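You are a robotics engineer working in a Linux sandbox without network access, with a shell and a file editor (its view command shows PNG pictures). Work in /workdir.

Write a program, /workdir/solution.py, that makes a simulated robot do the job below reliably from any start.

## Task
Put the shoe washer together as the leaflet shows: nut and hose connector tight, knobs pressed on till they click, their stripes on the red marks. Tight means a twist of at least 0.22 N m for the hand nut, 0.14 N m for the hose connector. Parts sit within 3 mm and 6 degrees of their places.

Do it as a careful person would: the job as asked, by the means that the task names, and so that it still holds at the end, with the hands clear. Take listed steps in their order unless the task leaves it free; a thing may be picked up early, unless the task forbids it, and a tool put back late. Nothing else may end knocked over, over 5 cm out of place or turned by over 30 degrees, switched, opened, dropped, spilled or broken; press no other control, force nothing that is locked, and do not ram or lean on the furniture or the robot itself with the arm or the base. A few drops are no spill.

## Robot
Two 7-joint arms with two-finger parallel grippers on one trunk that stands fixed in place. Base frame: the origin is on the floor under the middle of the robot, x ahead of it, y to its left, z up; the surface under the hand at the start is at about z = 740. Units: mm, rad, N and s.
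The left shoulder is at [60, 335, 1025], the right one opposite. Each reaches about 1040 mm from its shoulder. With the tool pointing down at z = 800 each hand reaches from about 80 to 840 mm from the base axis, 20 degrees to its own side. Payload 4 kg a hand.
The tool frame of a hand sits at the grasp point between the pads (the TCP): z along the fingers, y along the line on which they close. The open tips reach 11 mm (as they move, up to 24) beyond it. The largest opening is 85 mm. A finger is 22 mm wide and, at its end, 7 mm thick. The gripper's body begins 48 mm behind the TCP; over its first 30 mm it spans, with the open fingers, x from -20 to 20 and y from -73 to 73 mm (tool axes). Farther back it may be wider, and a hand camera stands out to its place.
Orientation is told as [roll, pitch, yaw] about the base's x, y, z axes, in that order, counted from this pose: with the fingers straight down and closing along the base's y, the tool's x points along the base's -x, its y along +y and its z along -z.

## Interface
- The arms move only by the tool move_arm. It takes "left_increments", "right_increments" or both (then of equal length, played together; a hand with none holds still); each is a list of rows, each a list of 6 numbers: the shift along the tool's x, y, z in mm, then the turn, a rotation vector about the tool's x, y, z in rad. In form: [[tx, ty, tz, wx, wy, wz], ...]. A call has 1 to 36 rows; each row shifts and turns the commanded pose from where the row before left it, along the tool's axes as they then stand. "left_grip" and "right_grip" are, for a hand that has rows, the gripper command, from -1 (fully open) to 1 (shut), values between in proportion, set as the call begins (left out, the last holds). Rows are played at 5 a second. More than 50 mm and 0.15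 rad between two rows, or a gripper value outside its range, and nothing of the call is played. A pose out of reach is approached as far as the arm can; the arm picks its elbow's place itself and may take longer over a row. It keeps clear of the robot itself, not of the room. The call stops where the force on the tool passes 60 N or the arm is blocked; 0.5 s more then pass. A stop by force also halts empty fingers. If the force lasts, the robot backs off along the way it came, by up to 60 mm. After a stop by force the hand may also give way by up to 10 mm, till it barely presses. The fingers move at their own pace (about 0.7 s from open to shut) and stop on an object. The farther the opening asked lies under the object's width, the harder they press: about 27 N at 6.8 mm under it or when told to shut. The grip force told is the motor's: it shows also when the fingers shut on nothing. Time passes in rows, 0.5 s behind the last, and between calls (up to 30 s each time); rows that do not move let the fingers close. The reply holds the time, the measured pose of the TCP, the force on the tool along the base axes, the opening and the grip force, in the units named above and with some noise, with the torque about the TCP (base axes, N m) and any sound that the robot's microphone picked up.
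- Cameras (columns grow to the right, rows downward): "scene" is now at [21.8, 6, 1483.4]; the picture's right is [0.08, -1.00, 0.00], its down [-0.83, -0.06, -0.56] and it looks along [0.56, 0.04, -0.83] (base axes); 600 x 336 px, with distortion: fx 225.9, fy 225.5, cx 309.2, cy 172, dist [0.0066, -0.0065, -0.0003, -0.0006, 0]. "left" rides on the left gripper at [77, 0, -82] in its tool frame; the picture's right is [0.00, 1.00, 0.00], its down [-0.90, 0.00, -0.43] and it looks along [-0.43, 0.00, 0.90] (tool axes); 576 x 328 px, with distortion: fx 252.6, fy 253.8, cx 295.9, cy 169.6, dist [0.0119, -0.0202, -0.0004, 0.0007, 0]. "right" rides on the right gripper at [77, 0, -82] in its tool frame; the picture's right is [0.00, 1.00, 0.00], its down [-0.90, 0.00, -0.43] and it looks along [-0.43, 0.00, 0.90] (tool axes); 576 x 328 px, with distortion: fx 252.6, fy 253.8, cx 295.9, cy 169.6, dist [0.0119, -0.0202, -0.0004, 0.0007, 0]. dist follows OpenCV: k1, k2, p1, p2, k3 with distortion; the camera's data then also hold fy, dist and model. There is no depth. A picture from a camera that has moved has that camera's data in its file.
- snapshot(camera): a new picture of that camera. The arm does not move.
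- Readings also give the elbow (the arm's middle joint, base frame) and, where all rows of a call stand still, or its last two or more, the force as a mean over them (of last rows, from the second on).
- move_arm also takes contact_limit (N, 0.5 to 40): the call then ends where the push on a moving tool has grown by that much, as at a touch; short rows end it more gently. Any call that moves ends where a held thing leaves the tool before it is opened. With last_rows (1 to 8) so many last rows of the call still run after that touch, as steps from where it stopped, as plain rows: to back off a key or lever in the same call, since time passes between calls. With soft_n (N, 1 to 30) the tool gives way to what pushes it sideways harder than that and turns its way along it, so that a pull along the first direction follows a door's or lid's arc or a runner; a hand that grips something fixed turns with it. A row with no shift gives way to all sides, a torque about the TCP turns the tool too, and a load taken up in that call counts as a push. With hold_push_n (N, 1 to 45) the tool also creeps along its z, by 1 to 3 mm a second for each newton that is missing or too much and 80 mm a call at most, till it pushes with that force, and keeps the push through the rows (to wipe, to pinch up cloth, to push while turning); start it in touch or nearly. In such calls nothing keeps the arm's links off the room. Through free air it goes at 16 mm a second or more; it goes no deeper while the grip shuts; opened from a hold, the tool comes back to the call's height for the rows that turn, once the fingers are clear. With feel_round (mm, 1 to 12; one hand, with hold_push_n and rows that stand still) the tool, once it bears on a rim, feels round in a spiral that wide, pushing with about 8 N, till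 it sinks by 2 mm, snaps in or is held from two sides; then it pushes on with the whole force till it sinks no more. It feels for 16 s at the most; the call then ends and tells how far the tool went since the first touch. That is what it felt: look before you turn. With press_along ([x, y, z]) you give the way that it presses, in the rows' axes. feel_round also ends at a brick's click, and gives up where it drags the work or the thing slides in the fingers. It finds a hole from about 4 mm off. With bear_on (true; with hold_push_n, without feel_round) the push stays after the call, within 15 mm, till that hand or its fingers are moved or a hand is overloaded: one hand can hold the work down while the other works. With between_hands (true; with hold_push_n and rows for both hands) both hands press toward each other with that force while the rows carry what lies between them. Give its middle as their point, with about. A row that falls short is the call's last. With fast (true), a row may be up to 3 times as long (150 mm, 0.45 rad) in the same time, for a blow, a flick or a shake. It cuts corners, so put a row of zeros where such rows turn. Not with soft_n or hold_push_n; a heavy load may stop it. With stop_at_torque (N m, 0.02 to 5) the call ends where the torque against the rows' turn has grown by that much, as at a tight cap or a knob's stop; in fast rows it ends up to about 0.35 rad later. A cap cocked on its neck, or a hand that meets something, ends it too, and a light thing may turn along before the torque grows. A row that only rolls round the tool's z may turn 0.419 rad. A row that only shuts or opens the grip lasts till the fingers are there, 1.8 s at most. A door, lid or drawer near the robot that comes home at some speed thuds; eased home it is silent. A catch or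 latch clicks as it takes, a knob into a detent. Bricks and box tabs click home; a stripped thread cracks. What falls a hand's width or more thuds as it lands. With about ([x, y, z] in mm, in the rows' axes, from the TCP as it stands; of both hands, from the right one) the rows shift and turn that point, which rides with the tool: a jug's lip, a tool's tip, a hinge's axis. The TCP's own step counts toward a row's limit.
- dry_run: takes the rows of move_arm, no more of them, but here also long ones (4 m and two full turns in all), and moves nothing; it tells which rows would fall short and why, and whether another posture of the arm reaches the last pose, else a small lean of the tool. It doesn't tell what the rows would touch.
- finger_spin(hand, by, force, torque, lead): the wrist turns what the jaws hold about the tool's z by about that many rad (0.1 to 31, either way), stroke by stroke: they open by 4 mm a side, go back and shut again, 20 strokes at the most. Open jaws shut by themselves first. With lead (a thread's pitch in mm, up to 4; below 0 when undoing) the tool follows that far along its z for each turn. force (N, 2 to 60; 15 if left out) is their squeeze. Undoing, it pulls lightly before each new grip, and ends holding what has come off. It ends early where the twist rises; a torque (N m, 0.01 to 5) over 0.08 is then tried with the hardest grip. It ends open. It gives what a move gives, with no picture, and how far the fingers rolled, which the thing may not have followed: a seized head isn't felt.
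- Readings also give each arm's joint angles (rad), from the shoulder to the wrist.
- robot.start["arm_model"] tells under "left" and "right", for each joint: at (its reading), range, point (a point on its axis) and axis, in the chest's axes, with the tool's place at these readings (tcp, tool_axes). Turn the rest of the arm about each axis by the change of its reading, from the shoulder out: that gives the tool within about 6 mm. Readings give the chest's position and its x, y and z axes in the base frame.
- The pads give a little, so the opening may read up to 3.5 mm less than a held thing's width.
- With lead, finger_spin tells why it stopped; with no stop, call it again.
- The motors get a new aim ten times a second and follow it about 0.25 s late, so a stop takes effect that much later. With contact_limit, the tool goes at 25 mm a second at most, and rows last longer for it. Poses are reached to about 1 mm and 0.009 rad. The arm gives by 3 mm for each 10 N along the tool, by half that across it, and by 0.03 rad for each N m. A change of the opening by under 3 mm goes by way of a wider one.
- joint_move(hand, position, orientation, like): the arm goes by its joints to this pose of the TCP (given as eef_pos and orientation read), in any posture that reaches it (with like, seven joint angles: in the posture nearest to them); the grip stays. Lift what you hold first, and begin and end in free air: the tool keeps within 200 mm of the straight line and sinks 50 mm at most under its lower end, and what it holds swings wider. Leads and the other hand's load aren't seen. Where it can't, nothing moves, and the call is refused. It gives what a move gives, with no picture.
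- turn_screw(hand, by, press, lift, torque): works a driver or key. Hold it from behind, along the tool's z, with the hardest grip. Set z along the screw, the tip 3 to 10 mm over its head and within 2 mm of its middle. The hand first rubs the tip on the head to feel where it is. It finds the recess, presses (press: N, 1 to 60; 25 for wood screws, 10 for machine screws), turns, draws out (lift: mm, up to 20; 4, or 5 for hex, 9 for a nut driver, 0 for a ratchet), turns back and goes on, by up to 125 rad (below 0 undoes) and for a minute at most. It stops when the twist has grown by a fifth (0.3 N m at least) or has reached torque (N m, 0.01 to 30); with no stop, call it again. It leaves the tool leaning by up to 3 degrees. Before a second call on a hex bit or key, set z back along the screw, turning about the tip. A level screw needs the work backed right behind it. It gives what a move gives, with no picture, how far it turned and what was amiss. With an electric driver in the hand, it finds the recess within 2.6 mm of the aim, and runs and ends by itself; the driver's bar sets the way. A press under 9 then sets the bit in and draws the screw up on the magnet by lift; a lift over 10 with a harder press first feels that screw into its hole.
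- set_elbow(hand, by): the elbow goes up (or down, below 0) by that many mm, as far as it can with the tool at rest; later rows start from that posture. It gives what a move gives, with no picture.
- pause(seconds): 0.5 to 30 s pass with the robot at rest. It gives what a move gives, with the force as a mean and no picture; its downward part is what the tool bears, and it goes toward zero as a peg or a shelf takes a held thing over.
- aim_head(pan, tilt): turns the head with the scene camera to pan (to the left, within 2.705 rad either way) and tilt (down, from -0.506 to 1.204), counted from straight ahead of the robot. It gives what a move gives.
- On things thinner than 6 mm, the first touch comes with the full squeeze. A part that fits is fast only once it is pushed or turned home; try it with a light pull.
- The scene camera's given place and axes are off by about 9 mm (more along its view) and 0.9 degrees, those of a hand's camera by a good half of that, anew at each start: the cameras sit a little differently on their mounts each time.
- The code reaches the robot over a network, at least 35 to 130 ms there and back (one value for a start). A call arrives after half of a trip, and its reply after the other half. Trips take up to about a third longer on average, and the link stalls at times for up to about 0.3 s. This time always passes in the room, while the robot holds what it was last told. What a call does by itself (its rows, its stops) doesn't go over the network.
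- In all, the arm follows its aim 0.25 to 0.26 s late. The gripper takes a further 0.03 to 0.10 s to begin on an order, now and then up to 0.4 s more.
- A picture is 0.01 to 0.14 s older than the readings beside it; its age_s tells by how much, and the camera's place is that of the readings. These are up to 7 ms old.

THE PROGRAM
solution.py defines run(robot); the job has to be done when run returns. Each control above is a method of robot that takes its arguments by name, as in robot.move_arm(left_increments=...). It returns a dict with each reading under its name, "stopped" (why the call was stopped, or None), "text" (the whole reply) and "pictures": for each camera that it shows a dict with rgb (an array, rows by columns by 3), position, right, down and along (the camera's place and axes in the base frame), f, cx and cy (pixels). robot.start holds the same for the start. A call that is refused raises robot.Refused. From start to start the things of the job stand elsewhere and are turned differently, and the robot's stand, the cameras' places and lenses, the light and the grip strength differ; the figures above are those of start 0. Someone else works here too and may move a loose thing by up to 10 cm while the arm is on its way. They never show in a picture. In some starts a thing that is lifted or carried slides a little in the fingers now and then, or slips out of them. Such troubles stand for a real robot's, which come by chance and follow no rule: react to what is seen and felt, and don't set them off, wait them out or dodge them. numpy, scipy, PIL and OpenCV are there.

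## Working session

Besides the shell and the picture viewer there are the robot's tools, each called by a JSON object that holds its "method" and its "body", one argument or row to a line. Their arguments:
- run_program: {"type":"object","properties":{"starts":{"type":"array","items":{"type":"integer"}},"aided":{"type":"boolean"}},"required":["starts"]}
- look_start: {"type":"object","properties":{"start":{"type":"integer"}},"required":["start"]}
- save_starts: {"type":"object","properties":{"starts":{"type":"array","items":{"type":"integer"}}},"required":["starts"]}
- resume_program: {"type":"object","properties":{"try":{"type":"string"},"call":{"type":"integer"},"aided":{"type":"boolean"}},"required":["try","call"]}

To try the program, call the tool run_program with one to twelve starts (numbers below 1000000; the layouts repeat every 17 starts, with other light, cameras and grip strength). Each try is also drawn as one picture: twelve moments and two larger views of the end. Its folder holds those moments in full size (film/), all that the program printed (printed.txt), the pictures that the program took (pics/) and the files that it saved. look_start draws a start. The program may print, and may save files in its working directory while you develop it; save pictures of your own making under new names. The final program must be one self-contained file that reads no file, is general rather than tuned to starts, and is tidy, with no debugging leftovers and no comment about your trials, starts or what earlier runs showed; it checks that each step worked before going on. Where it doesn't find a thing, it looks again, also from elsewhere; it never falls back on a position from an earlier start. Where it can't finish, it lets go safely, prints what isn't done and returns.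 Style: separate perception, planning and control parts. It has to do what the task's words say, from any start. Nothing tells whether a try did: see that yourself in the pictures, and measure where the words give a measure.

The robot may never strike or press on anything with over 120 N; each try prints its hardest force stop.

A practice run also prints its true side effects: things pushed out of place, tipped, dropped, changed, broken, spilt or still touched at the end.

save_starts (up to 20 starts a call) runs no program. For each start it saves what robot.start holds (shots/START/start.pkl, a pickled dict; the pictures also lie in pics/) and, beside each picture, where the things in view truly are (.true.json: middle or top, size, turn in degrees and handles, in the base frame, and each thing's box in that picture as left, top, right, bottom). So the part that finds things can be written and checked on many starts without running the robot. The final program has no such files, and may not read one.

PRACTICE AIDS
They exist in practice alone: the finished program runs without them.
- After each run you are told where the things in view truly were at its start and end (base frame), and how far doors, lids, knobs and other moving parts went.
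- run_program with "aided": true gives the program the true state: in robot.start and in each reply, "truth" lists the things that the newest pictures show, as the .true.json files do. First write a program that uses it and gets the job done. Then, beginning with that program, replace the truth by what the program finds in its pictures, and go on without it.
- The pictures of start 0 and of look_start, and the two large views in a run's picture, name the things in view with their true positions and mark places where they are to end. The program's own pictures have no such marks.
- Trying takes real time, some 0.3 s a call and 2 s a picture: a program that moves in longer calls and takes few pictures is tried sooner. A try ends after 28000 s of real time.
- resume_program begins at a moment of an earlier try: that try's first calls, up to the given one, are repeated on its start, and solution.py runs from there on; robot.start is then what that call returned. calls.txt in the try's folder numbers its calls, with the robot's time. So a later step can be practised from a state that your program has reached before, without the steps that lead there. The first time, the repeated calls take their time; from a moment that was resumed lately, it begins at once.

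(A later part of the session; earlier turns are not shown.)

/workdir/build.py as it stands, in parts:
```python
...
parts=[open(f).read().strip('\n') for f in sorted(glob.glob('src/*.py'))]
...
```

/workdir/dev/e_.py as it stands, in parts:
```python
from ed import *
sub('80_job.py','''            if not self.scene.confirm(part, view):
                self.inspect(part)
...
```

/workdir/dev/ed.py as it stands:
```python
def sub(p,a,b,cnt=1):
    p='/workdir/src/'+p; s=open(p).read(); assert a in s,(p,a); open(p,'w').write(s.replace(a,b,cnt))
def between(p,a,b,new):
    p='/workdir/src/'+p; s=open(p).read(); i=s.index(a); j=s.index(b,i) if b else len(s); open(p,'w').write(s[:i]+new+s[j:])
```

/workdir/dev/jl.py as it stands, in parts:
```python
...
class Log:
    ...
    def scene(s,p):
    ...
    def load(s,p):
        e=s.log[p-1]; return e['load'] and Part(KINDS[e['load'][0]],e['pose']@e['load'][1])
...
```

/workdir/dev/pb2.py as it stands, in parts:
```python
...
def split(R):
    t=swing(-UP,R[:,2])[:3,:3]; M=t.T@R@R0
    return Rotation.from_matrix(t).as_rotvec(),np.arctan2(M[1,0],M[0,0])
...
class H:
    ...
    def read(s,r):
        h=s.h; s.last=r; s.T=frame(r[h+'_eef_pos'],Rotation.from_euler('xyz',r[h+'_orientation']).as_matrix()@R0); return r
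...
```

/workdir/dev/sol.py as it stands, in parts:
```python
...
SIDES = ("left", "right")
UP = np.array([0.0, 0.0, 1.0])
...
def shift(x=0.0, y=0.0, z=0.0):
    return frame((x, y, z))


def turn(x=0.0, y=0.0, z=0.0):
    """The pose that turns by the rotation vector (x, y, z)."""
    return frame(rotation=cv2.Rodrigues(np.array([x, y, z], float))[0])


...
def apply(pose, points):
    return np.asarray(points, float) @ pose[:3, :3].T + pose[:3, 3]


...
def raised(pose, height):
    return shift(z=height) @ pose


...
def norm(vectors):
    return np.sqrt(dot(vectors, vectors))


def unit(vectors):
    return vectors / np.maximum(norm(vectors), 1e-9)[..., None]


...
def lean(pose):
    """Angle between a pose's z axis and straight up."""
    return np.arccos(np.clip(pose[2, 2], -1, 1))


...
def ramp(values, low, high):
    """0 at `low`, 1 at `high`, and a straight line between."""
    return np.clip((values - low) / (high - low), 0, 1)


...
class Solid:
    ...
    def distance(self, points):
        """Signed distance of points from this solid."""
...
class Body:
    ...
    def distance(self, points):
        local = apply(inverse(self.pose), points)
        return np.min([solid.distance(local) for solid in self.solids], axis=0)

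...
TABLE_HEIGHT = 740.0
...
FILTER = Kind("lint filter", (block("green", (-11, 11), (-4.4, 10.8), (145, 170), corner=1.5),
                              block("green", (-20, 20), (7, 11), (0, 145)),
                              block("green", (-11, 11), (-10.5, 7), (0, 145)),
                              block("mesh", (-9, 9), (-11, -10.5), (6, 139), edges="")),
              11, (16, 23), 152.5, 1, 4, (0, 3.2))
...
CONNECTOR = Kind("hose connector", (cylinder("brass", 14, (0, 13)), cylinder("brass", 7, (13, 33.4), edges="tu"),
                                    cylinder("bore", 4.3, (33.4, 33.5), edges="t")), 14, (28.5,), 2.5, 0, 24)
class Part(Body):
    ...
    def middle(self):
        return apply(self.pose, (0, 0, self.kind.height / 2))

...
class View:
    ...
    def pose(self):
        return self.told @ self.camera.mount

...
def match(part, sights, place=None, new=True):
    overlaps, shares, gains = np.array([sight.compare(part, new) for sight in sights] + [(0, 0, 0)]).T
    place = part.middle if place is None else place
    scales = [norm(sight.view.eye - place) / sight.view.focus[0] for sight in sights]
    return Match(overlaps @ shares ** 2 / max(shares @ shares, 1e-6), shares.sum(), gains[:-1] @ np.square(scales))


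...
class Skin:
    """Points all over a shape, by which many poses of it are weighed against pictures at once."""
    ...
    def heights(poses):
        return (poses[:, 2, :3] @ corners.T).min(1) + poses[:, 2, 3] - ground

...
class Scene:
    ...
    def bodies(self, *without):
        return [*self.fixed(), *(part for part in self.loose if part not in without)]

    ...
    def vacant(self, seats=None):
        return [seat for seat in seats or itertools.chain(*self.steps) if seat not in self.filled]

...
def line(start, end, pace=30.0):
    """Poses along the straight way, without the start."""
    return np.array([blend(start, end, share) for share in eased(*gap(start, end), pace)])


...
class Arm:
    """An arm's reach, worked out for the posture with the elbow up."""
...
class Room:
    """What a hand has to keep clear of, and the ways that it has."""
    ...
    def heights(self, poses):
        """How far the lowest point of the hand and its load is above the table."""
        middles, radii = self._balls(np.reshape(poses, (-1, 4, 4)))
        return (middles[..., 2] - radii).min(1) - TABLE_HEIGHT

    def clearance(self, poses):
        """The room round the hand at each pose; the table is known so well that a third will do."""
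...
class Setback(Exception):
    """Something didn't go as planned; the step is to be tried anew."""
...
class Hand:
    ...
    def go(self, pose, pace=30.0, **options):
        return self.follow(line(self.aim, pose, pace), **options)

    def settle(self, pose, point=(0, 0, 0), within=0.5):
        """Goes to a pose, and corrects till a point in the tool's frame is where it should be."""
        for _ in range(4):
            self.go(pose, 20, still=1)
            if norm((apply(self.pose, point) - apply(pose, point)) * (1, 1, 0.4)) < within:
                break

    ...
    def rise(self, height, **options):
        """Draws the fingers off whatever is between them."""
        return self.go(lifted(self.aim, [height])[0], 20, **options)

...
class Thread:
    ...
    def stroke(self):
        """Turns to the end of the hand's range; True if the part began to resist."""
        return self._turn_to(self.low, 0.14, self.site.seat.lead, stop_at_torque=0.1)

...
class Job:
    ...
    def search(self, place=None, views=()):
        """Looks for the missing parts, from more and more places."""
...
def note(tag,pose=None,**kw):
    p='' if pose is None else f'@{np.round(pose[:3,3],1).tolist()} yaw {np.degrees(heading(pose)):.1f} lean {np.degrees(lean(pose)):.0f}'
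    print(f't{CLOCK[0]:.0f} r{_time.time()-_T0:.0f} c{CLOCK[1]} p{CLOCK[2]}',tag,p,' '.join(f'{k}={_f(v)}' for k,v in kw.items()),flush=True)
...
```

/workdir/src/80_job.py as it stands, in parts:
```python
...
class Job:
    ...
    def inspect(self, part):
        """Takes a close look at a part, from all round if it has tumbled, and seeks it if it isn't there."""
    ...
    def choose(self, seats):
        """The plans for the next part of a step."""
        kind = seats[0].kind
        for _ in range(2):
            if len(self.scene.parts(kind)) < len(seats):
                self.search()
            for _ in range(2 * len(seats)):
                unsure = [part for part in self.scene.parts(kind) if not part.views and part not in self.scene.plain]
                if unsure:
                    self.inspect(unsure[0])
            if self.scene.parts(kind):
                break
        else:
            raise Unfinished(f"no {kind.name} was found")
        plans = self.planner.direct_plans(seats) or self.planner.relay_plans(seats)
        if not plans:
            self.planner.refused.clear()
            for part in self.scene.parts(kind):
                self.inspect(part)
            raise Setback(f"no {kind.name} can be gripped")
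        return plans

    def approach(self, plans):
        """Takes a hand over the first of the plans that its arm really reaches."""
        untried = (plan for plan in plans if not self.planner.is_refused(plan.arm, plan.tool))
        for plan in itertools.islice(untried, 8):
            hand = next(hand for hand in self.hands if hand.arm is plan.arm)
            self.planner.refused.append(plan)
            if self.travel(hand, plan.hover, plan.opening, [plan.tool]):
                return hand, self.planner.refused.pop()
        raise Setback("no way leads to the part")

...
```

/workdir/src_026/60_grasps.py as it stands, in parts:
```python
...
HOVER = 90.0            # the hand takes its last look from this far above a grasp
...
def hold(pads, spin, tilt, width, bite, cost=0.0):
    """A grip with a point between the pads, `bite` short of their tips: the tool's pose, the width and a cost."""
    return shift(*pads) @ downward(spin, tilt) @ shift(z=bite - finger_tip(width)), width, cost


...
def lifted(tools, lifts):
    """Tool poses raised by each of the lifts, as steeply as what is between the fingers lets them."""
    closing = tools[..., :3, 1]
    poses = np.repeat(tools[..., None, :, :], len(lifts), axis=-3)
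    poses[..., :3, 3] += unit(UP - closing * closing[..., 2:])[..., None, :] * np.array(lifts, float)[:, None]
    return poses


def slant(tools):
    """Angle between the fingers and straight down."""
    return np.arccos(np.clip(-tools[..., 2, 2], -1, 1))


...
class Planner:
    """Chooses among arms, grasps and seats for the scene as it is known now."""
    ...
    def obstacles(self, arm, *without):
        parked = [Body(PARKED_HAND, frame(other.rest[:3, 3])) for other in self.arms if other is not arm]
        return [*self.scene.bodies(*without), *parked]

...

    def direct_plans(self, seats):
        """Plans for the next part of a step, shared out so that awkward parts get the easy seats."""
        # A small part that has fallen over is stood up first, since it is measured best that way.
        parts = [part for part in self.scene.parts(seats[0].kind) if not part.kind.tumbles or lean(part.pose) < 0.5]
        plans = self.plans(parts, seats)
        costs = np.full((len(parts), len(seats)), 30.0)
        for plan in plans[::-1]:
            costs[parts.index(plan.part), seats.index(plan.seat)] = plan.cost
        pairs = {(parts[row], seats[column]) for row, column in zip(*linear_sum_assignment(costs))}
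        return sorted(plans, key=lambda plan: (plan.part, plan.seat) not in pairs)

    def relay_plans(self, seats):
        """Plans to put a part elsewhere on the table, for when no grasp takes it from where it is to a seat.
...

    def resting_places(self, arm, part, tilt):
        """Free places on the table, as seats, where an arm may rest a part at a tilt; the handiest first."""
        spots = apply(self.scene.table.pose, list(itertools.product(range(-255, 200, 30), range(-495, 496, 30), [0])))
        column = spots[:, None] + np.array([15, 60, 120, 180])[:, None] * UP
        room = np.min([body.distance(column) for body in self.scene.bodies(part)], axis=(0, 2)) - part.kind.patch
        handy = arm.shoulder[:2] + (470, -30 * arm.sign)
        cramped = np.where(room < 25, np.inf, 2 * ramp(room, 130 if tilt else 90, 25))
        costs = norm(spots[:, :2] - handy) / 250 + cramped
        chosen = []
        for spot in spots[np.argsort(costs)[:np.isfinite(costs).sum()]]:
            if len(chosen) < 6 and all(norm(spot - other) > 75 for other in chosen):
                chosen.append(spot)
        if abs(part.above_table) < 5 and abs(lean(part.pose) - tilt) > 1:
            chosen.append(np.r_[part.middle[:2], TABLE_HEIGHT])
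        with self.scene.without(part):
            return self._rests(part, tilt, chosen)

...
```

```bash
cd /workdir; cat src/40_finding.py
```

```text
# ======================================================================================
# Perception: finding things
# ======================================================================================

CHANCE = np.random.default_rng(0)
BLUISH = ("casing", "pale", "steel")
# Colours that a surface of another colour may be taken for.
LOOKS_LIKE = {**{colour: (*SHADES,) for colour in (*SHADES, "mesh", "wall")},
              **{colour: (*SHADES, "blue") for colour in BLUISH},
              "wood": ("orange", "brass", "pink", "grey", "bristle"), "orange": ("brass", "wood", "pink"),
              "yellow": ("brass",), "red": ("pink",), "blue": ("black", "bristle"), "print": TELLING, "finger": TELLING}


class Sight:
    """A view together with the known things in it, which hide some of it and account for some."""

    def __init__(self, view, bodies=()):
        self.view, self.rays = view, view.rays(view.grid)
        self.depth = np.full(view.grid.shape[:2], 1e5, np.float32)
        self.known, self._gains = {}, {}
        for body in (*view.screens, *bodies):
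            self.add(body)

    def add(self, body):
        depth, index, _ = (part.reshape(*self.depth.shape, -1) for part in body.cast(self.view.eye, self.rays))
        index = np.where(depth < self.depth[..., None], index, -1)[..., 0]
        self.depth, self._gains = np.minimum(self.depth, depth[..., 0], dtype=np.float32), {}
        colours = np.array([solid.colour for solid in body.solids] + [""])[index]
        for colour in set(colours[index >= 0]):
            covered = ndimage.binary_dilation(index >= 0 if isinstance(body, Part) else colours == colour)
            if colour in BLUISH:
                covered &= self.view.evidence("deep blue")[1::3, 1::3] < 0.5
            for alike in (colour, *LOOKS_LIKE.get(colour, ())):
                self.known[alike] = self.accounted(alike) | covered

    def at(self, table, pixels):
        """Entries of a table over the view's grid at pixels."""
        cells = np.clip(pixels // 3, 0, np.array(table.shape[::-1]) - 1).astype(int)
        return table[cells[..., 1], cells[..., 0]]

    def accounted(self, colour):
        """The cells of the grid in which known things would account for a colour."""
        return self.known.get(colour, np.zeros(self.depth.shape, bool))

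    def gain(self, colour):
        """Down to -1 where the picture lacks a colour; up to 1 where it has it and nothing known accounts for that."""
        if colour not in self._gains:
            gain = 2 * self.view.evidence(colour) - 1
            cells = self.accounted(colour).astype(np.uint8)
            accounted = cv2.resize(cells, gain.shape[::-1], interpolation=cv2.INTER_NEAREST)
            self._gains[colour] = np.where(accounted, np.minimum(gain, 0), gain)
        return self._gains[colour]

    def votes(self, colour, points):
        """The gain at each point of a table of points; 0 where it can't be seen."""
        local = apply(inverse(self.view.pose), points).astype(np.float32)
        pixels = self.view.pixels(local)
        gains = cv2.remap(self.gain(colour), pixels[..., 0], pixels[..., 1], cv2.INTER_LINEAR)
        return gains * (self.at(self.depth, pixels) > norm(local) - 8)

    def patches(self, kind):
        """Rays to the patches of about a part's size and colour that nothing known accounts for."""
        shape = self.depth.shape[::-1]
        gain = cv2.resize(np.maximum(self.gain(kind.colour), 0), shape, interpolation=cv2.INTER_AREA)
        width = 0.6 * kind.patch * self.view.focus[0] / 3 / (self.view.eye[2] - TABLE_HEIGHT)
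        contrast = cv2.GaussianBlur(gain, (0, 0), width) - cv2.GaussianBlur(gain, (0, 0), 2.5 * width)
        peaks = (contrast == ndimage.maximum_filter(contrast, int(3 * width) | 3)) & (contrast > 0.1)
        return self.rays[peaks.ravel()], self.depth[peaks]

    def compare(self, part, new):
        """A part's outline against the patch of its colour: overlap, share in sight and area gained.

        For a `new` part, what known things account for doesn't count.
        """
        view, colour = self.view, part.kind.colour
        distance = norm(part.middle - view.eye)
        corners, margin = view.project(part.corners()), 7 * view.focus[0] / distance
        low, high = corners.min(0) - margin, corners.max(0) + margin
        if np.any(high < 0) or np.any(low > view.size) or np.any(high - low > 1500):
            return 0.0, 0.0, 0.0
        stride = max(1.0, np.sqrt(np.prod(high - low) / 4000))
        pixels = np.stack(np.meshgrid(*(np.arange(*ends, stride) for ends in zip(low, high))), -1)
        hits = part.cast(view.eye, view.rays(pixels))
        depth, index, normals = (table.reshape(*pixels.shape[:2], -1) for table in hits)
        depth, index = depth[..., 0], index[..., 0]
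        own = np.array([solid.colour == colour for solid in part.solids] + [False])[index] * 1.0
        if colour == "white":
            own *= ramp(normals[..., 2], -0.1, 0.6)     # white sides are as dim as the table
        halo = (ndimage.distance_transform_edt(index < 0) * stride < margin) & (index < 0)
        free = view.holds(pixels) & (self.at(self.depth, pixels) > np.minimum(depth, distance) - 8)
        shown = free & ~(self.at(self.accounted(colour), pixels) & (halo | new))
        found = sample(view.evidence(colour), pixels).clip(0, 1)
        joint = np.sum(own * shown) + np.sum(halo * found * np.where(shown, 1, 0.3 * free))
        gain = np.sum(own * free * sample(self.gain(colour), pixels))
        for number, solid in enumerate(part.solids):
            if solid.colour != colour and solid.colour in TELLING:
                gain += np.sum(sample(self.gain(solid.colour), pixels)[free & (index == number)])
        return np.sum(own * shown * found) / max(joint, 1), np.sum(own * shown) / max(own.sum(), 1), gain * stride ** 2


@dataclass
class Match:
    overlap: float      # of a part's outline and the patch of its colour, from 0 to 1
    views: float        # how many full views of it the sights add up to
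    gain: float         # rises with each pixel that the pose accounts for, to compare poses by


def match(part, sights, place=None, new=True):
    overlaps, shares, gains = np.array([sight.compare(part, new) for sight in sights] + [(0, 0, 0)]).T
    place = part.middle if place is None else place
    scales = [norm(sight.view.eye - place) / sight.view.focus[0] for sight in sights]
    return Match(overlaps @ shares ** 2 / max(shares @ shares, 1e-6), shares.sum(), gains[:-1] @ np.square(scales))


@lru_cache
class Skin:
    """Points all over a shape, by which many poses of it are weighed against pictures at once."""

    def __init__(self, solids, count=330):
        body, corners = Body(solids, np.eye(4)), corners_of(solids)
        self.middle, size = (corners.min(0) + corners.max(0)) / 2, np.ptp(corners, axis=0)
        steps = np.arange(120) + 0.5
        height, around = 1 - steps / 60, np.c_[np.cos(2.4 * steps), np.sin(2.4 * steps)]
        self.outlooks = np.c_[np.sqrt(1 - height ** 2)[:, None] * around, height]
        eyes = self.middle + self.outlooks * max(600, 1.5 * norm(size))
        found = []
        for eye in eyes[::3]:
            rays = unit(self.middle + size * CHANCE.uniform(-0.5, 0.5, (250, 3)) - eye)
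            depth, index, normals = body.cast(eye, rays)
            found.append(np.c_[eye + rays * np.where(index < 0, 0, depth)[:, None], normals, index][index >= 0])
        found = CHANCE.permutation(np.vstack(found))
        found = found[np.isin([solids[int(index)].colour for index in found[:, 6]], TELLING)]
        for spacing in norm(size) * 0.02 * 1.1 ** np.arange(30):
            cells = np.c_[found[:, :3] // spacing, np.round(found[:, 3:6] * 0.71)]
            chosen = found[np.unique(cells, axis=0, return_index=True)[1]]
            if len(chosen) <= count:
                break
        self.points, self.normals = chosen[:, :3], chosen[:, 3:6]
        self.colours = np.array([solids[int(index)].colour for index in chosen[:, 6]])
        self.shown = np.array([body.cast(eye, unit(self.points - eye))[0] > norm(self.points - eye) - 1
                               for eye in eyes])
        self.worth = np.where(self.colours == self.colours[np.argmin(chosen[:, 6])], 4, 2) / len(chosen)

    def scores(self, poses, sights, place):
        """Each pose's silhouette, summed over the sights' gains; `place` is where the poses are about."""
        points = self.points @ poses[:, :3, :3].transpose(0, 2, 1) + poses[:, None, :3, 3]
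        total = np.zeros(len(poses))
        for sight in sights:
            eyes = np.einsum("nji,nj->ni", poses[:, :3, :3], sight.view.eye - poses[:, :3, 3])
            offsets = eyes - self.middle
            facing = np.maximum(eyes @ self.normals.T - dot(self.points, self.normals), 0)
            shown = self.shown[np.argmax(offsets @ self.outlooks.T, axis=1)] * facing * self.worth
            for colour in set(self.colours):
                own = self.colours == colour
                total += (dot(sight.votes(colour, points[:, own]), shown[:, own])
                          * norm(place - sight.view.eye) ** 2 / norm(offsets) ** 3)
        return total


def jostled(poses, spreads, middle):
    """Poses shifted and turned at random, in their own axes and about a point of theirs."""
    steps = CHANCE.normal(size=(len(poses), 6)) * spreads
    moves = np.tile(np.eye(4), (len(poses), 1, 1))
    moves[:, :3, :3] = Rotation.from_rotvec(steps[:, 3:]).as_matrix()
    moves[:, :3, 3] = steps[:, :3] + middle - moves[:, :3, :3] @ middle
    return poses @ moves


def climb(rate, poses, spreads, middle, chains=16, rounds=9):
    """Improves the best rated poses by trial, dropping the laggards; gives three, the best first."""
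    ratings = rate(poses)
    for number in range(rounds):
        best = np.argsort(-ratings)[:max(3, int(chains * 0.72 ** number))]
        poses, ratings, brood = poses[best], ratings[best], max(5, 60 // len(best))
        young = jostled(poses.repeat(brood, 0), np.multiply(spreads, 0.75 ** number), middle)
        poses = np.concatenate([poses[:, None], young.reshape(len(best), brood, 4, 4)], 1)
        ratings = np.c_[ratings, rate(young).reshape(len(best), brood)]
        poses, ratings = poses[np.arange(len(best)), ratings.argmax(1)], ratings.max(1)
    return poses[np.argsort(-ratings)], np.sort(ratings)[::-1]


def scattered(pose, xs, ys, headings):
    return np.array([pose @ shift(x, y) @ turn(z=angle) for x, y, angle in itertools.product(xs, ys, headings)])


def locate(solids, sights, poses, spread, attitude=np.eye(4)):
    """The level pose, at or near one of `poses`, at which a large thing suits the sights best."""
    skin, place = Skin(solids), poses[:, :3, 3].mean(0)
    spreads = (spread, spread, 0, 0, 0, spread / norm(skin.points - skin.middle).max())
    poses, ratings = climb(lambda tried: skin.scores(tried @ attitude, sights, place),
                           poses, spreads, np.zeros(3), chains=10, rounds=10)
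    return poses[0], ratings[0]


def over_table(table, points, beyond=150):
    """Which points are over the table, or a little beyond its ends, where another may adjoin it."""
    return np.all(abs(apply(inverse(table.pose), points)[..., :2]) < np.add(TABLE[0].half, (0, beyond)), axis=-1)


def seeds(kind, sights, table):
    """Points over the table at which the sights agree on a patch of a part's colour, the likeliest first."""
    rises = np.r_[min(kind.height, 30) / 2, np.arange(20, 200, 6)]
    lines = []
    for sight in sights:
        rays, depths = sight.patches(kind)
        rays, depths = rays[rays[:, 2] < -0.3], depths[rays[:, 2] < -0.3]
        depths = np.minimum(depths, (TABLE_HEIGHT - sight.view.eye[2]) / rays[:, 2])
        lines += list(sight.view.eye + rays[:, None] * (depths[:, None] + rises / rays[:, 2:])[..., None])
    if not lines:
        return []
    lines = np.array(lines)
    around = [np.zeros(3)] + [apply(turn(z=angle), (0.7 * kind.patch, 0, 0)) for angle in np.arange(6) * np.pi / 3]
    votes = sum(sight.votes(kind.colour, lines + offset) + 0.5 * abs(sight.votes(kind.colour, lines + offset))
                for sight in sights for offset in around) / len(around)
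    votes = np.where(over_table(table, lines), votes - rises / 400, -1)
    points, votes = lines[np.arange(len(lines)), votes.argmax(1)], votes.max(1)
    return [points[number] for number in np.argsort(-votes) if votes[number] > 0.15]


def rough_poses(kind, seed, sights, ground):
    """Likely poses of a part at a seed: upright on the ground, and lying or leaning."""
    skin, corners = Skin(kind.solids), corners_of(kind.solids)
    eye = min((sight.view.eye for sight in sights), key=lambda place: norm(place - seed))

    def heights(poses):
        return (poses[:, 2, :3] @ corners.T).min(1) + poses[:, 2, 3] - ground

    def guesses(leans, rolls=2 * np.pi):
        angles = np.c_[CHANCE.uniform(0, 2 * np.pi, len(leans)), leans, CHANCE.uniform(0, rolls, len(leans))]
        poses = np.tile(np.eye(4), (len(leans), 1, 1))
        poses[:, :3, :3] = Rotation.from_euler("ZYZ", angles).as_matrix()
        poses[:, 2, 3] -= heights(poses)
        offsets = poses[:, :3, 2] * CHANCE.uniform(0, kind.height, (len(leans), 1))
        along = (poses[:, 2, 3] + offsets[:, 2] - seed[2]) / (eye[2] - seed[2]) * CHANCE.integers(0, 2, len(leans))
        poses[:, :2, 3] = (seed + along[:, None] * (eye - seed) - offsets + CHANCE.normal(0, 4, offsets.shape))[:, :2]
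        return poses

    def rate(poses):
        above = heights(poses)
        return skin.scores(poses, sights, seed) * (1 - 0.004 * above.clip(0, 25) + 0.03 * above.clip(-25, 0))

    if not kind.is_long:
        upright = climb(rate, guesses(np.zeros(60)), (4, 4, 0, 0, 0, 0.4), skin.middle, 4, 7)[0][0]
        leaning = climb(rate, guesses(np.full(100, np.pi / 2)), (4, 4, 4, 0.2, 0.2, 0.4), skin.middle, 8, 7)[0][0]
        if not kind.tumbles:
            return [upright, leaning]
        lying = climb(rate, guesses(np.full(100, np.pi / 2), 0), (0, 4, 4, 0.4, 0, 0), skin.middle, 8, 7)[0][0]
        return [upright, leaning, lying, *([upright @ kind.tipped(np.pi)] if kind is NUT else [])]
    found, fallen = [], CHANCE.choice([0.3, 0.6, 0.9, 1.2, 1.4] + [np.pi / 2] * 4, 500)
    for leans, spreads in ((np.zeros(100), (3, 3, 5, 0, 0, 0.4)), (fallen, (4, 4, 12, 0.1, 0.1, 0.4))):
        found.append((*(best[0] for best in climb(rate, guesses(leans), spreads, skin.middle, 12, 7)), spreads))
    poses = []
    for pose, rating, spreads in found:
        if rating >= max(other[1] - 0.15 * abs(other[1]) for other in found):
            # The outline tells little of the roll round the long axis, or of which end is which.
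            for end, side in itertools.product((0, np.pi) if lean(pose) > 0.9 else (0,), (0, np.pi)):
                variants = [pose @ shift(*skin.middle) @ turn(y=end) @ turn(z=side + roll) @ shift(*-skin.middle)
                            for roll in np.arange(-2, 3) * np.pi / 5]
                closer = np.multiply(spreads, (0.7,) * 5 + (0.4,))
                poses.append(climb(rate, np.array(variants), closer, skin.middle, 5)[0][0])
    return poses


def aligned(part, views, others):
    """A level part turned so that its hole, ribs, corners or stripe lie on the views' crispest edges."""
    kind = part.kind

    def crispness(pose):
        groups = [group for group in (Edges(view, Part(kind, pose), others, 1.5) for view in views) if group.count]
        for group in groups:
            group.measure(1.0)
        return sum(group.weight.sum() - 0.3 * group.count for group in groups)

    def best(pose):
        on_a_flat = abs(pose[2, 2]) < 0.5
        angles = deg(np.arange(0, 360 / kind.symmetry, 45 if on_a_flat else 5 if kind is DISC else 10))
        return max((pose @ turn(z=angle) for angle in angles), key=crispness)

    tips = [(np.pi, 0), *(deg([(90, 0), (-90, 0), (0, 90), (0, -90)]) if kind is CUP else ())] if kind.tumbles else []
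    kept = best(part.pose)
    poses = [kept, *(best(part.pose @ kind.tipped(*tip)) for tip in tips)]
    return Part(kind, max(poses, key=lambda pose: crispness(pose) + 5 * (pose is kept)))


def refine(part, views, others=(), reaches=(5, 3, 2, 1.5)):
    """Fits a part's edges; one that is level stays so, and on the table if it is there."""
    rise = 0.001 if abs(part.above_table) < 0.1 else 4
    spreads = (4, 4, rise, 1e-5, 1e-5, 0.2) if part.is_level else (5, 5, 5, 0.12, 0.12, 0.12)
    return fit_edges(views, part, spreads, reaches, others, frame(part.middle))


def grounded(part):
    """A part set on the table, if it nearly is."""
    return Part(part.kind, raised(part.pose, -part.above_table)) if part.above_table < 4 else part


def measure(part, views, others):
    """Like `refine`, but for a level part it also finds what the outline doesn't tell."""
    fit = refine(part, views, others)
    part = Part(part.kind, fit.pose)
    if not part.is_level:
        return fit
    if part.kind.symmetry and not part.kind.is_long:
        part = aligned(grounded(part), views, others)
    return refine(grounded(part), views, others, (2, 1.5, 1.5))


def estimate(kind, seed, sights, bodies, guesses=()):
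    """The fit that best accounts for the sights at a seed; level unless it clearly isn't, and rather upright."""
    ground = seed[2] + 5 - first_hit(bodies, seed + 5 * UP, -UP[None])[0]

    def rating(fit):
        part = Part(kind, fit.pose)
        gain = match(part, sights, seed).gain
        if "RATE" in globals(): RATE.append((round(np.degrees(lean(fit.pose))), round(np.degrees(np.arctan2(*fit.pose[1::-1, 2]))), round(gain), round(fit.share, 2)))  #DEBUG
        likelihood = (0.1 if kind.is_long else 0.25) * part.is_level + 0.05 * part.is_upright
        return gain + abs(gain) * (0.5 * fit.share + likelihood)

    poses = [*guesses, *rough_poses(kind, seed, sights, ground if ground > TABLE_HEIGHT + 45 else TABLE_HEIGHT)]
    return max((measure(Part(kind, pose), [sight.view for sight in sights[:4]], bodies) for pose in poses), key=rating)


def collides(part, bodies):
    """Whether a part would be deep inside one of the bodies."""
    core = apply(part.pose, Skin(part.solids).points)
    return any(np.mean(body.distance(core) < -2) > 0.3 for body in bodies)


def find(kind, sights, table, bodies, wanted, blanks):
    """Up to `wanted` parts of a kind; each is added to the sights and to `bodies` as it is found.

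    At `blanks` a close look has shown none, so only a sure find counts there.
    """
    found, doubtful, tried = [], [], []

    def accept(part):
        found.append(part)
        bodies.append(part)
        for sight in sights:
            sight.add(part)

    for seed in seeds(kind, sights, table):
        if len(found) == wanted or len(tried) > 3 * wanted + 6:
            break
        if any(norm(seed - other) < 20 for other in tried) or any(part.distance(seed) < 12 for part in found):
            continue
        near = [sight for sight in sights if sight.view.sees(seed[None], bodies)[0]]
        near = sorted(near, key=lambda sight: norm(sight.view.eye - seed))[:7]
        if not any(sight.votes(kind.colour, seed[None, None])[0, 0] for sight in near):
            continue
        tried.append(seed)
        fit = estimate(kind, seed, near, bodies)
        part = Part(kind, fit.pose)
        if collides(part, bodies) or not over_table(table, part.middle):
            continue
        agreement = match(part, near)
        part.m, part.share = agreement, fit.share  #DEBUG
        if agreement.overlap > 0.6 and fit.share > 0.6 and agreement.views > min(1.2, 0.6 * len(sights)):
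            accept(part)
        elif all(norm(part.middle - blank) > 30 for blank in blanks):
            likeness = agreement.overlap * fit.share
            if likeness > (0.25 if over_table(table, part.middle, 0) else 0.4) and agreement.views > 0.3:
                doubtful.append((likeness * min(agreement.views, 1.5), part))
    for _, part in sorted(doubtful, key=lambda pair: -pair[0]):
        agreement = match(part, sights)
        if len(found) < wanted and agreement.overlap > 0.4 and agreement.views > 0.3:
            accept(part)
    return found


def fit_held(view, part, tool, bodies, margin):
    """Fits a part between the fingers.  That it has slid or tipped counts only if the fit is better by `margin`."""
    closing = tool[:3, 1]
    up = unit(UP - closing * closing[2])
    pivot = frame(tool[:3, 3], np.c_[np.cross(closing, up), closing, up])
    spin = 0.03 if part.kind is KNOB else 0.002     # the pads set a part's heading; only the knob's stripe tells more

    def slid(pose, across):
        return fit_edges([view], Part(part.kind, pose), (across, 0.3, 3, 0.01, 0.06, spin), (6, 3, 2, 1.5), pivot=pivot)

    def best(fits):
        return max(fits, key=lambda fit: fit.share)

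    kept = fit_edges([view], part, (0.2, 0.3, 0.3, 0.002, 0.004, spin), (2, 1.5), pivot=pivot)
    moved = best(slid(part.pose, across) for across in (0.05, 3))
    if max(kept.share, moved.share) < 0.7:
        steps = itertools.product(np.arange(-9, 10, 3), np.arange(-12, 4, 3), np.arange(-0.45, 0.46, 0.05))
        poses = np.array([pivot @ shift(x, 0, z) @ turn(y=tip) @ inverse(pivot) @ part.pose for x, z, tip in steps])
        ratings = Skin(part.solids).scores(poses, [Sight(view, bodies)], part.middle)
        moved = best([moved, *(slid(pose, 3) for pose in poses[np.argsort(-ratings)[:12:2]])])
    if moved.share > max(kept.share + margin, 0.5 + margin):
        return moved.pose
    return kept.pose if part.kind is KNOB else part.pose


LEVEL = (1, 1, 0.002, 1e-5, 1e-5, 0.006)    # spreads, for each mm, of a thing that stands on the table


def facing(views, washer):
    """The washer's pose or the one turned half round: whichever has the console's white top where the views show it."""
    top = np.array(list(itertools.product(range(165, 220, 10), range(-120, 121, 10), [CONSOLE_TOP])))

    def whiteness(pose):
        points = apply(pose, top)
        white = np.concatenate([sample(view.evidence("white"), view.project(points)[None])[0][view.sees(points)]
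                                for view in views])
        return np.sum(white - 0.6) / (len(white) + len(top))

    return max((washer, washer @ turn(z=np.pi)), key=whiteness)


def locate_washer(views):
    """The washer's rough pose, from views of the whole of it."""
    poses = scattered(shift(z=TABLE_HEIGHT), range(300, 750, 45), range(-270, 271, 45), np.arange(12) * np.pi / 6)
    return facing(views, locate(WASHER_HULL, [Sight(view) for view in views], poses, 18)[0])


def locate_rails(views, near):
    """The washer's rough pose near a known place, from views into its tub."""
    poses = scattered(near, range(-75, 76, 25), range(-75, 76, 25), np.arange(18) * np.pi / 18)
    rails = tuple(solid for solid in WASHER_HULL if solid.colour == "green")
    return facing(views, locate(rails, [Sight(view) for view in views], poses, 12)[0])


def calibrate(views, washer):
    """Learns how a camera sits from its views of the washer, and fits the washer's pose."""
    camera, tries = views[0].camera, []
    for depth in (0, -10, 10, -20, 20):
        camera.mount = shift(z=depth)
        fit = fit_edges(views, Body(WASHER, washer), np.multiply(LEVEL, 8), (12, 8, 5, 3, 2, 1.5),
                        cameras=[camera], spacing=5)
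        tries.append((fit, camera.mount))
        if fit.share > 0.9:
            break
    fit, camera.mount = max(tries, key=lambda done: done[0].share)
    return fit_edges(views, Body(WASHER, fit.pose), np.multiply(LEVEL, 3), (2, 1.5), cameras=[camera])


def find_furniture(sights, washer):
    """The table, and the wall, the leaflet and the racks, which are added to the sights."""
    poses = scattered(frame(washer[:3, 3]), range(-100, 251, 50), range(-250, 251, 50), (0,))
    table = Body(TABLE, locate(TABLE, sights, poses, 25)[0])
    table.pose = fit_edges([sight.view for sight in sights], table, np.multiply(LEVEL, 20), (30, 20, 12, 6, 3),
                           [Body(WASHER_HULL, washer)], spacing=12).pose
    furniture = []

    def add(*bodies):
        for body in bodies:
            furniture.append(body)
            for sight in sights:
                sight.add(body)

    add(Body(WALL, table.pose))
    poses = scattered(table.pose, range(-50, 200, 40), range(-400, 401, 50), (-0.3, 0, 0.3))
    stand = locate(SHEET, sights, poses, 20, SHEET_ON_STAND)[0]
    sheet = fit_edges([sight.view for sight in sights], Body(SHEET, stand @ SHEET_ON_STAND), np.multiply(LEVEL, 10),
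                      (12, 8, 4, 3), [Body(WASHER_HULL, washer)], frame(stand[:3, 3]), spacing=8).pose
    add(Body(SHEET, sheet), Body(STAND, sheet @ inverse(SHEET_ON_STAND)))
    for side in (1, -1):
        poses = scattered(table.pose, range(-200, 201, 50), side * np.arange(0, 590, 25), (-0.3, 0, 0.3))
        poses = poses[Body(WASHER_HULL, washer).distance(poses[:, :3, 3]) > 50]
        rack = Body(RACK, locate(RACK_ON_TABLE, sights, poses, 12)[0])
        add(Body(RACK, fit_edges([sight.view for sight in sights], rack, np.multiply(LEVEL, 10), (14, 10, 6, 3),
                                 [Body(WASHER_HULL, washer)], spacing=5).pose))
    return table, furniture
```

```bash
cd /workdir/dev; export OMP_NUM_THREADS=1 OPENBLAS_NUM_THREADS=1; python3 - <<'E'
import glob,re,numpy as np
nr=0
for d in sorted(glob.glob('/workdir/runs/0*')):
    if int(d.split('/')[-1][:3])<14: continue
    try: L=open(d+'/printed.txt').read().splitlines()
    except: continue
    W=None; plan=None; nr+=1
    for i,l in enumerate(L):
        m=re.search(r'orient @\[([^]]*)\]',l)
        if m: W=np.array(eval(m.group(1)))
        m=re.search(r' plan (.*?) @\[([^]]*)\]',l)
        if m: plan=(m.group(1),np.array(eval(m.group(2))))
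        m=re.match(r't(\d+).* grip ',l)
        if m: tg=int(m.group(1))
        if 'left the fingers' in l and W is not None:
            for k in range(i-2,min(i+4,len(L))):
                m=re.match(r't(\d+).*STOP @\[([^]]*)\]',L[k])
                if m:
                    p=np.array(eval(m.group(2))); print(d.split('/')[-1],l[18:40],'r',round(np.linalg.norm((p-W)[:2])),'z',round(p[2]-740),'from grasp',round(np.linalg.norm((p-plan[1])[:2])),round((p-plan[1])[2]),'dt',int(m.group(1))-tg); break
            else: print(d.split('/')[-1],l)
print(nr)
E
```

```text
014_start6 spacer left the finger r 206 z 256 from grasp 75 230 dt 6
014_start6 knob left the fingers. r 417 z 245 from grasp 180 218 dt 16
016_start20 wall brush left the fi r 252 z 376 from grasp 4 198 dt 5
016_start23 orange brush ring left r 320 z 111 from grasp 1 70 dt 4
016_start23 wall brush left the fi r 233 z 415 from grasp 117 238 dt 9
018_start100 orange brush ring left r 225 z 323 from grasp 213 280 dt 6
018_start100 knob left the fingers. r 251 z 299 from grasp 140 271 dt 8
018_start101 wall brush left the fi r 495 z 247 from grasp 0 68 dt 4
018_start101 hose connector left th r 261 z 269 from grasp 100 240 dt 7
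018_start102 spacer left the finger r 361 z 216 from grasp 59 187 dt 5
018_start102 yellow brush ring left r 286 z 113 from grasp 1 70 dt 3
018_start102 knob left the fingers. r 358 z 98 from grasp 3 69 dt 4
018_start103 wall brush left the fi r 220 z 445 from grasp 156 267 dt 8
018_start103 wall brush left the fi r 323 z 101 from grasp 12 71 dt 4
018_start103 knob left the fingers. r 225 z 100 from grasp 1 71 dt 3
018_start115 orange brush ring left r 271 z 265 from grasp 1 224 dt 5
018_start115 lint filter left the f r 225 z 438 from grasp 245 251 dt 8
020_start205 wall brush left the fi r 360 z 347 from grasp 100 317 dt 8
020_start206 orange brush ring left r 301 z 111 from grasp 1 71 dt 4
020_start206 orange brush ring left r 228 z 309 from grasp 73 268 dt 6
020_start208 wall brush left the fi r 535 z 91 from grasp 210 57 dt 11
020_start209 wall brush left the fi r 433 z 405 from grasp 150 226 dt 7
020_start209 lint filter left the f r 275 z 455 from grasp 277 278 dt 9
020_start209 knob left the fingers. r 363 z 258 from grasp 1 230 dt 5
020_start211 wash disc left the fin r 281 z 109 from grasp 1 71 dt 3
020_start211 yellow brush ring left r 254 z 110 from grasp 1 69 dt 3Traceback (most recent call last):
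  File "<stdin>", line 19, in <module>
TypeError: 'NoneType' object is not subscriptable
```

```bash
cd /workdir/dev; export OMP_NUM_THREADS=1 OPENBLAS_NUM_THREADS=1; python3 - <<'E'
import glob,re,numpy as np
for d in sorted(glob.glob('/workdir/runs/0*')):
    if int(d.split('/')[-1][:3]) not in (23,26): continue
    L=open(d+'/printed.txt').read().splitlines()
    W=None; plan=None
    for i,l in enumerate(L):
        m=re.search(r'orient @\[([^]]*)\]',l)
        if m: W=np.array(eval(m.group(1)))
        m=re.search(r' plan (.*?) @\[([^]]*)\]',l)
        if m: plan=(m.group(1),np.array(eval(m.group(2))))
        m=re.match(r't(\d+).* grip ',l)
        if m: tg=int(m.group(1))
        if 'left the fingers' in l and W is not None:
            for k in range(i-2,min(i+4,len(L))):
                m=re.match(r't(\d+).*STOP @\[([^]]*)\]',L[k])
                if m:
                    p=np.array(eval(m.group(2))); print(d.split('/')[-1],l[18:40],'r',round(np.linalg.norm((p-W)[:2])),'z',round(p[2]-740),'from grasp',round(np.linalg.norm((p-plan[1])[:2])),round((p-plan[1])[2]),'dt',int(m.group(1))-tg); break
            else: print(d.split('/')[-1],l)
E
grep -h -B3 -A3 "left the fingers" /workdir/runs/026_start224/printed.txt | cut -c1-220 | head -60
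```

```text
023_start216 hand nut left the fing r 453 z 97 from grasp 1 71 dt 3
023_start216 hand nut left the fing r 461 z 97 from grasp 1 71 dt 3
023_start220 soap cup left the fing r 203 z 307 from grasp 96 264 dt 7
023_start221 black brush ring left  r 232 z 111 from grasp 1 70 dt 3
023_start221 orange brush ring left r 338 z 245 from grasp 27 204 dt 6
023_start221 lint filter left the f r 482 z 374 from grasp 48 195 dt 5
023_start222 wall brush left the fi r 432 z 257 from grasp 1 70 dt 3
026_start224 wall brush left the fi r 563 z 247 from grasp 0 70 dt 3
026_start224 wall brush left the fi r 309 z 189 from grasp 216 12 dt 167
026_start224 wall brush left the fi r 247 z 249 from grasp 1 70 dt 3
026_start224 hose connector left th r 327 z 281 from grasp 186 253 dt 8
026_start226 wash disc left the fin r 266 z 295 from grasp 24 257 dt 6
026_start226 hand nut left the fing r 342 z 220 from grasp 4 194 dt 5
026_start226 wall brush left the fi r 613 z 104 from grasp 1 70 dt 3
026_start226 hose connector left th r 256 z 267 from grasp 109 238 dt 6
t737 r1401 c398 p50 plan wall brush @[432.3, 497.9, 916.8] yaw -86.1 lean 180 side=left cost=0.30 slant=0.00 opening=45.00 seat=[-91.25 91.25 84.00] way=rail
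t737 r1402 c399 p51 confirm wall brush @[433.6, 489.6, 740.0] yaw 4.5 lean 0 share=0.86 overlap=0.91 views=1.00 moved=[0.74 -0.27 0.00 0.00 -0.00 0.57]
t744 r1406 c404 p51 grip  blocked=False opening=22.80 width=23.00 F=[0.07 -0.20 0.17] M=[0.03 0.04 0.01] off=[0.47 -0.69 -0.80 -0.00 0.11 0.01]
Trying again: the wall brush left the fingers.
t746 r1408 c406 p51 SEARCH  missing=[wall brush] place=[432.50 497.70 986.70]
t747 r1409 c408 p51 STOP @[432.5, 497.8, 986.6] yaw -85.5 lean 180 text=time: 747.1 left_eef_pos: [432.5, 497.8, 986.6] left_orientation: [0.0, 0.002, 1.649] left_ft_force: [0.2, 0.3, 0.2] left_wrist_torque: [-0.01, 0.01
t756 r1419 c415 p54 weak wall brush @[585.6, 432.2, 740.0] yaw 12.6 lean 0 overlap=0.22 views=2.91
--
t1325 r2209 c776 p137 laid  out=5.00 push=[-0.08 -0.24 -0.07] F=[0.09 -0.21 -0.22] M=[-0.04 -0.02 -0.01]
Trying again: the wall brush didn't go in.
t1334 r2226 c781 p138 held wall brush  slip=[-0.00 -0.00 0.00 0.00 0.00 -0.00] slant=4.99 drop=0.00 w=22.60 q=[0.35 0.73 0.44 1.07 -0.29 1.49 0.08]
Trying again: the wall brush left the fingers.
t1336 r2228 c782 p138 SEARCH  missing=[wall brush lint filter] place=[610.50 245.00 929.00]
t1337 r2229 c784 p138 STOP @[610.4, 245.1, 929.1] yaw -1.7 lean 175 text=time: 1336.8 left_eef_pos: [610.4, 245.1, 929.1] left_orientation: [0.003, -0.087, 3.112] left_ft_force: [-0.4, 0.1, 0.2] left_wrist_torque: [0.03,
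t1350 r2244 c791 p141 found wall brush @[625.2, 243.8, 755.5] yaw 88.3 lean 91 m=[0.83 2.85 0.95]
--
t1464 r2410 c856 p150 confirm wall brush @[631.7, -285.1, 740.0] yaw -85.2 lean 0 share=0.87 overlap=0.88 views=1.00 moved=[-0.92 0.04 0.00 0.00 -0.00 1.58]
t1472 r2416 c862 p150 grip  blocked=False opening=16.20 width=16.00 F=[0.05 0.11 -0.06] M=[-0.02 0.00 -0.01] off=[-0.70 -0.18 -0.16 0.07 0.21 -0.29]
t1475 r2419 c864 p150 STOP @[639.0, -280.5, 989.0] yaw -84.9 lean 166 text=time: 1474.9 left_eef_pos: [379.4, 605.4, 1119.8] left_orientation: [0.0, 0.195, 3.14] left_ft_force: [0.3, 0.2, -0.8] left_wrist_torque: [0.02, 
Trying again: the wall brush left the fingers.
t1475 r2419 c864 p150 SEARCH  missing=[wall brush] place=[639.00 -280.50 989.00]
t1487 r2433 c873 p153 found wall brush @[642.1, -285.6, 740.0] yaw -83.9 lean 0 m=[0.86 2.83 0.74]
t1502 r2447 c879 p155 reassess wall brush @[642.8, -285.5, 740.0] yaw -82.6 lean 0 share=0.87 overlap=0.91 moved=[0.75 0.02]
--
t2168 r3324 c1266 p210 grip  blocked=False opening=28.80 width=28.50 F=[-0.30 0.19 0.02] M=[0.02 -0.03 -0.01] off=[-0.36 -0.05 -0.52 -0.06 -0.02 -0.22]
t2176 r3331 c1270 p210 HEARD  what=thud
t2176 r3331 c1270 p210 STOP @[564.9, -380.8, 1021.4] yaw 55.1 lean 168 text=time: 2175.7 left_eef_pos: [378.6, 606.2, 1120.4] left_orientation: [-0.002, 0.204, -3.141] left_ft_force: [-0.2, 0.4, -0.5] left_wrist_torque: 
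Trying again: the hose connector left the fingers.
t2176 r3331 c1270 p210 SEARCH  missing=[hose connector] place=[564.90 -380.80 1021.40]
t2187 r3341 c1279 p213 found hose connector @[575.5, -223.0, 754.0] yaw 168.4 lean 90 m=[0.80 2.00 0.61]
t2198 r3349 c1285 p215 reassess hose connector @[575.4, -222.3, 755.7] yaw 76.2 lean 108 share=0.86 overlap=0.86 moved=[1.89 1.99]
```

```bash
cd /workdir/dev; export OMP_NUM_THREADS=1 OPENBLAS_NUM_THREADS=1; python3 - <<'E'
from ed import *
sub('60_grasps.py','''@dataclass
class Placing:''','''@dataclass
class Shove(Plan):
    """How an arm is to push a part along the table with its fingers shut; `tool` is where the push begins."""
    stroke: np.ndarray


@dataclass
class Placing:''')
sub('60_grasps.py','''    def direct_plans(self, seats):''','''    def next_plans(self, seats):
        return self.direct_plans(seats) or self.relay_plans(seats)

    def direct_plans(self, seats):''')
sub('60_grasps.py','''        column = spots[:, None] + np.array([15, 60, 120, 180])[:, None] * UP
        room = np.min([body.distance(column) for body in self.scene.bodies(part)], axis=(0, 2)) - part.kind.patch
''','''        room = self._room_over(spots, part) - part.kind.patch
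''')
sub('60_grasps.py','''    def resting_places(self, arm, part, tilt):''','''    def _room_over(self, spots, part):
        """How far all but a part is from the space over each of some spots on the table."""
        column = spots[:, None] + np.array([15, 60, 120, 180])[:, None] * UP
        return np.min([body.distance(column) for body in self.scene.bodies(part)], axis=(0, 2))

    def resting_places(self, arm, part, tilt):''')
s=open('/workdir/src/60_grasps.py').read().rstrip('\n')+'''

    def shoves(self, kind):
        """Ways to push a part that lies boxed in on the table to where it has more room, the best first."""
        lying = [part for part in self.scene.parts(kind)
                 if part.above_table < 4 and not (kind.is_long and lean(part.pose) < 0.7)]
        found = [shove for part in lying for cost, stroke in self._strokes(part) for arm in self.arms
                 for shove in self._shoves(arm, part, stroke, cost)]
        return sorted(found, key=lambda shove: shove.cost)

    def _strokes(self, part):
        """The shifts by which a part can slide to where it has more room, each with a cost."""
        lengths, spot = np.arange(0, 200, 15), np.r_[part.middle[:2], TABLE_HEIGHT]
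        for angle in np.arctan2(part.pose[1, 2], part.pose[0, 2]) + np.arange(16) * np.pi / 8:
            strokes = lengths[:, None] * apply(turn(z=angle), (1, 0, 0))
            skin = apply(part.pose, Skin(part.solids).points) + strokes[:, None]
            apart = np.min([body.distance(skin) for body in self.scene.bodies(part)], axis=(0, 2))
            free = apart >= min(apart[0], 0) - 0.1 * lengths     # it may graze what it lies against
            free &= self.scene.table.distance(spot + strokes + 90 * unit(strokes)) < 1
            room = self._room_over(spot + strokes, part).clip(max=90)
            costs = np.where(np.cumprod(free) * (room - room[0]) > 10, lengths / 150 - room / 25, np.inf)
            yield from ((costs[at], strokes[at]) for at in np.argsort(costs)[:5:2] if np.isfinite(costs[at]))

    def _shoves(self, arm, part, stroke, cost):
        """The attitudes in which a hand can come down behind a part and push it by a stroke."""
        way, alone, room = unit(stroke), Room(arm, [part], 0), Room(arm, self.obstacles(arm, part), 0)
        backs = np.arange(12, 30 + part.kind.height / 2 + part.kind.patch, 3)
        for quarter, tilt in itertools.product(range(4), (0, 0.35, -0.35, 0.7, -0.7)):
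            tool = hold(part.middle, np.arctan2(way[1], way[0]) + quarter * np.pi / 2, tilt, 0, 0)[0]
            starts = np.array([shift(*-back * way) for back in backs]) @ raised(tool, 4 - room.heights(tool)[0])
            behind = np.flatnonzero(alone.clearance(lifted(starts, (0, 12, 30))).min(1) > 5)
            if len(behind):
                start = starts[behind[0]]
                push = line(start, shift(*stroke) @ start, 20)
                path = np.concatenate([lifted(start, (0, 30, HOVER)), push, lifted(push[-1], (30, HOVER))])
                strain, least = arm.strain(path).max(), room.clearance(path).min()
                if strain < 0.9 and least > 2:
                    yield Shove(cost + strain + abs(tilt) / 2 + ramp(least, 12, 2), arm, part, None, start, 0, 0, stroke)
'''
open('/workdir/src/60_grasps.py','w').write(s)
between('80_job.py','''        plans = self.planner.direct_plans(seats) or self.planner.relay_plans(seats)''','''    def approach(self''','''        plans = self.planner.next_plans(seats)
        if not plans:
            for part in self.scene.parts(kind):
                self.inspect(part)
            plans = self.planner.next_plans(seats)
        if not plans:
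            self.planner.refused.clear()
            self.push_clear(self.planner.shoves(kind))
            raise Setback(f"no {kind.name} could be gripped")
        return plans

    def push_clear(self, shoves):
        """Pushes a part out of a tight place, if there is a way to, and sees where it has got."""
        if shoves:
            hand, shove = self.approach(shoves)
            note("shove " + shove.part.kind.name, shove.tool, side=hand.side, cost=shove.cost, stroke=shove.stroke, slant=np.degrees(slant(shove.tool)))  #DEBUG
            hand.settle(lifted(shove.tool, [30])[0], within=0.8)
            if not hand.go(shove.tool, 12, still=1, contact_limit=3):
                hand.go(shift(*shove.stroke) @ shove.tool, 12, contact_limit=3)
                shove.part.pose = shift(*(hand.pose - shove.tool)[:2, 3]) @ shove.part.pose
                note("shoved", hand.pose, F=hand.force)  #DEBUG
                hand.go(shift(*-5 * unit(shove.stroke)) @ hand.aim)
            hand.rise(HOVER)
            self.inspect(shove.part)

''')
E
cd ..; python3 build.py -n; cd dev; cat > p2.py <<'E'
from jl import *
import time
L=Log(26,224); st=pickle.load(open('/workdir/shots/3/start.pkl','rb')); arms=[Arm(s,st) for s in SIDES]
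for p,kind in ((198,FILTER),(238,CONNECTOR)):
    sc=L.scene(p); P=Planner(sc,arms); part=sc.parts(kind)[0]
    t=time.time(); S=P.shoves(kind); print(kind.name,len(S),time.time()-t, part.middle, part.pose[:3,2])
    for s in S[:6]: print('  ',round(s.cost,2),s.arm.side,s.stroke.round(),round(np.degrees(slant(s.tool))),s.tool[:3,3].round(),s.tool[:3,1].round(2))
    s=S[0]; part.pose=shift(*s.stroke)@part.pose
    step=[x for x in sc.steps if x[0].kind is kind][0]; t=time.time(); pl=P.next_plans(sc.vacant(step) or step); print('  then',len(pl),pl and (pl[0].cost,pl[0].seat.way),time.time()-t)
E
python3 p2.py
```

```text
lint filter 14 4.851401090621948 [571.3  417.09 751.53] [ 1.   -0.03  0.  ]
   -0.65 left [195.  -6.   0.] 40 [467. 436. 768.] [ 1.   -0.03  0.  ]
   -0.61 left [195.  -6.   0.] 20 [467. 429. 770.] [ 1.   -0.03  0.  ]
   -0.56 left [195.  -6.   0.] 20 [467. 429. 770.] [-1.    0.03  0.  ]
   -0.53 left [195.  -6.   0.] 0 [466. 420. 768.] [ 1.   -0.03  0.  ]
   -0.53 left [195.  -6.   0.] 0 [466. 420. 768.] [-1.    0.03  0.  ]
   -0.07 left [165.  -5.   0.] 20 [467. 429. 770.] [ 1.   -0.03  0.  ]
  then 48 (np.float64(1.306053835854819), 'rest') 2.5291595458984375
hose connector 12 6.45005989074707 [ 591.57 -224.    750.9 ] [ 0.95 -0.1  -0.31]
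   -1.6 right [-158.  -46.    0.] 40 [ 631. -229.  768.] [-0.96 -0.28  0.  ]
   -1.04 right [-130.  -38.    0.] 40 [ 631. -229.  768.] [-0.96 -0.28  0.  ]
   -1.03 right [-158.  -46.    0.] 20 [ 628. -222.  770.] [-0.96 -0.28  0.  ]
   -0.99 right [-158.  -46.    0.] 40 [ 631. -229.  768.] [0.96 0.28 0.  ]
   -0.58 right [-130.  -38.    0.] 40 [ 631. -229.  768.] [0.96 0.28 0.  ]
   -0.58 right [-101.  -29.    0.] 40 [ 631. -229.  768.] [-0.96 -0.28  0.  ]
  then 25 (np.float64(1.6841824475438572), 'rest') 4.098057985305786
```

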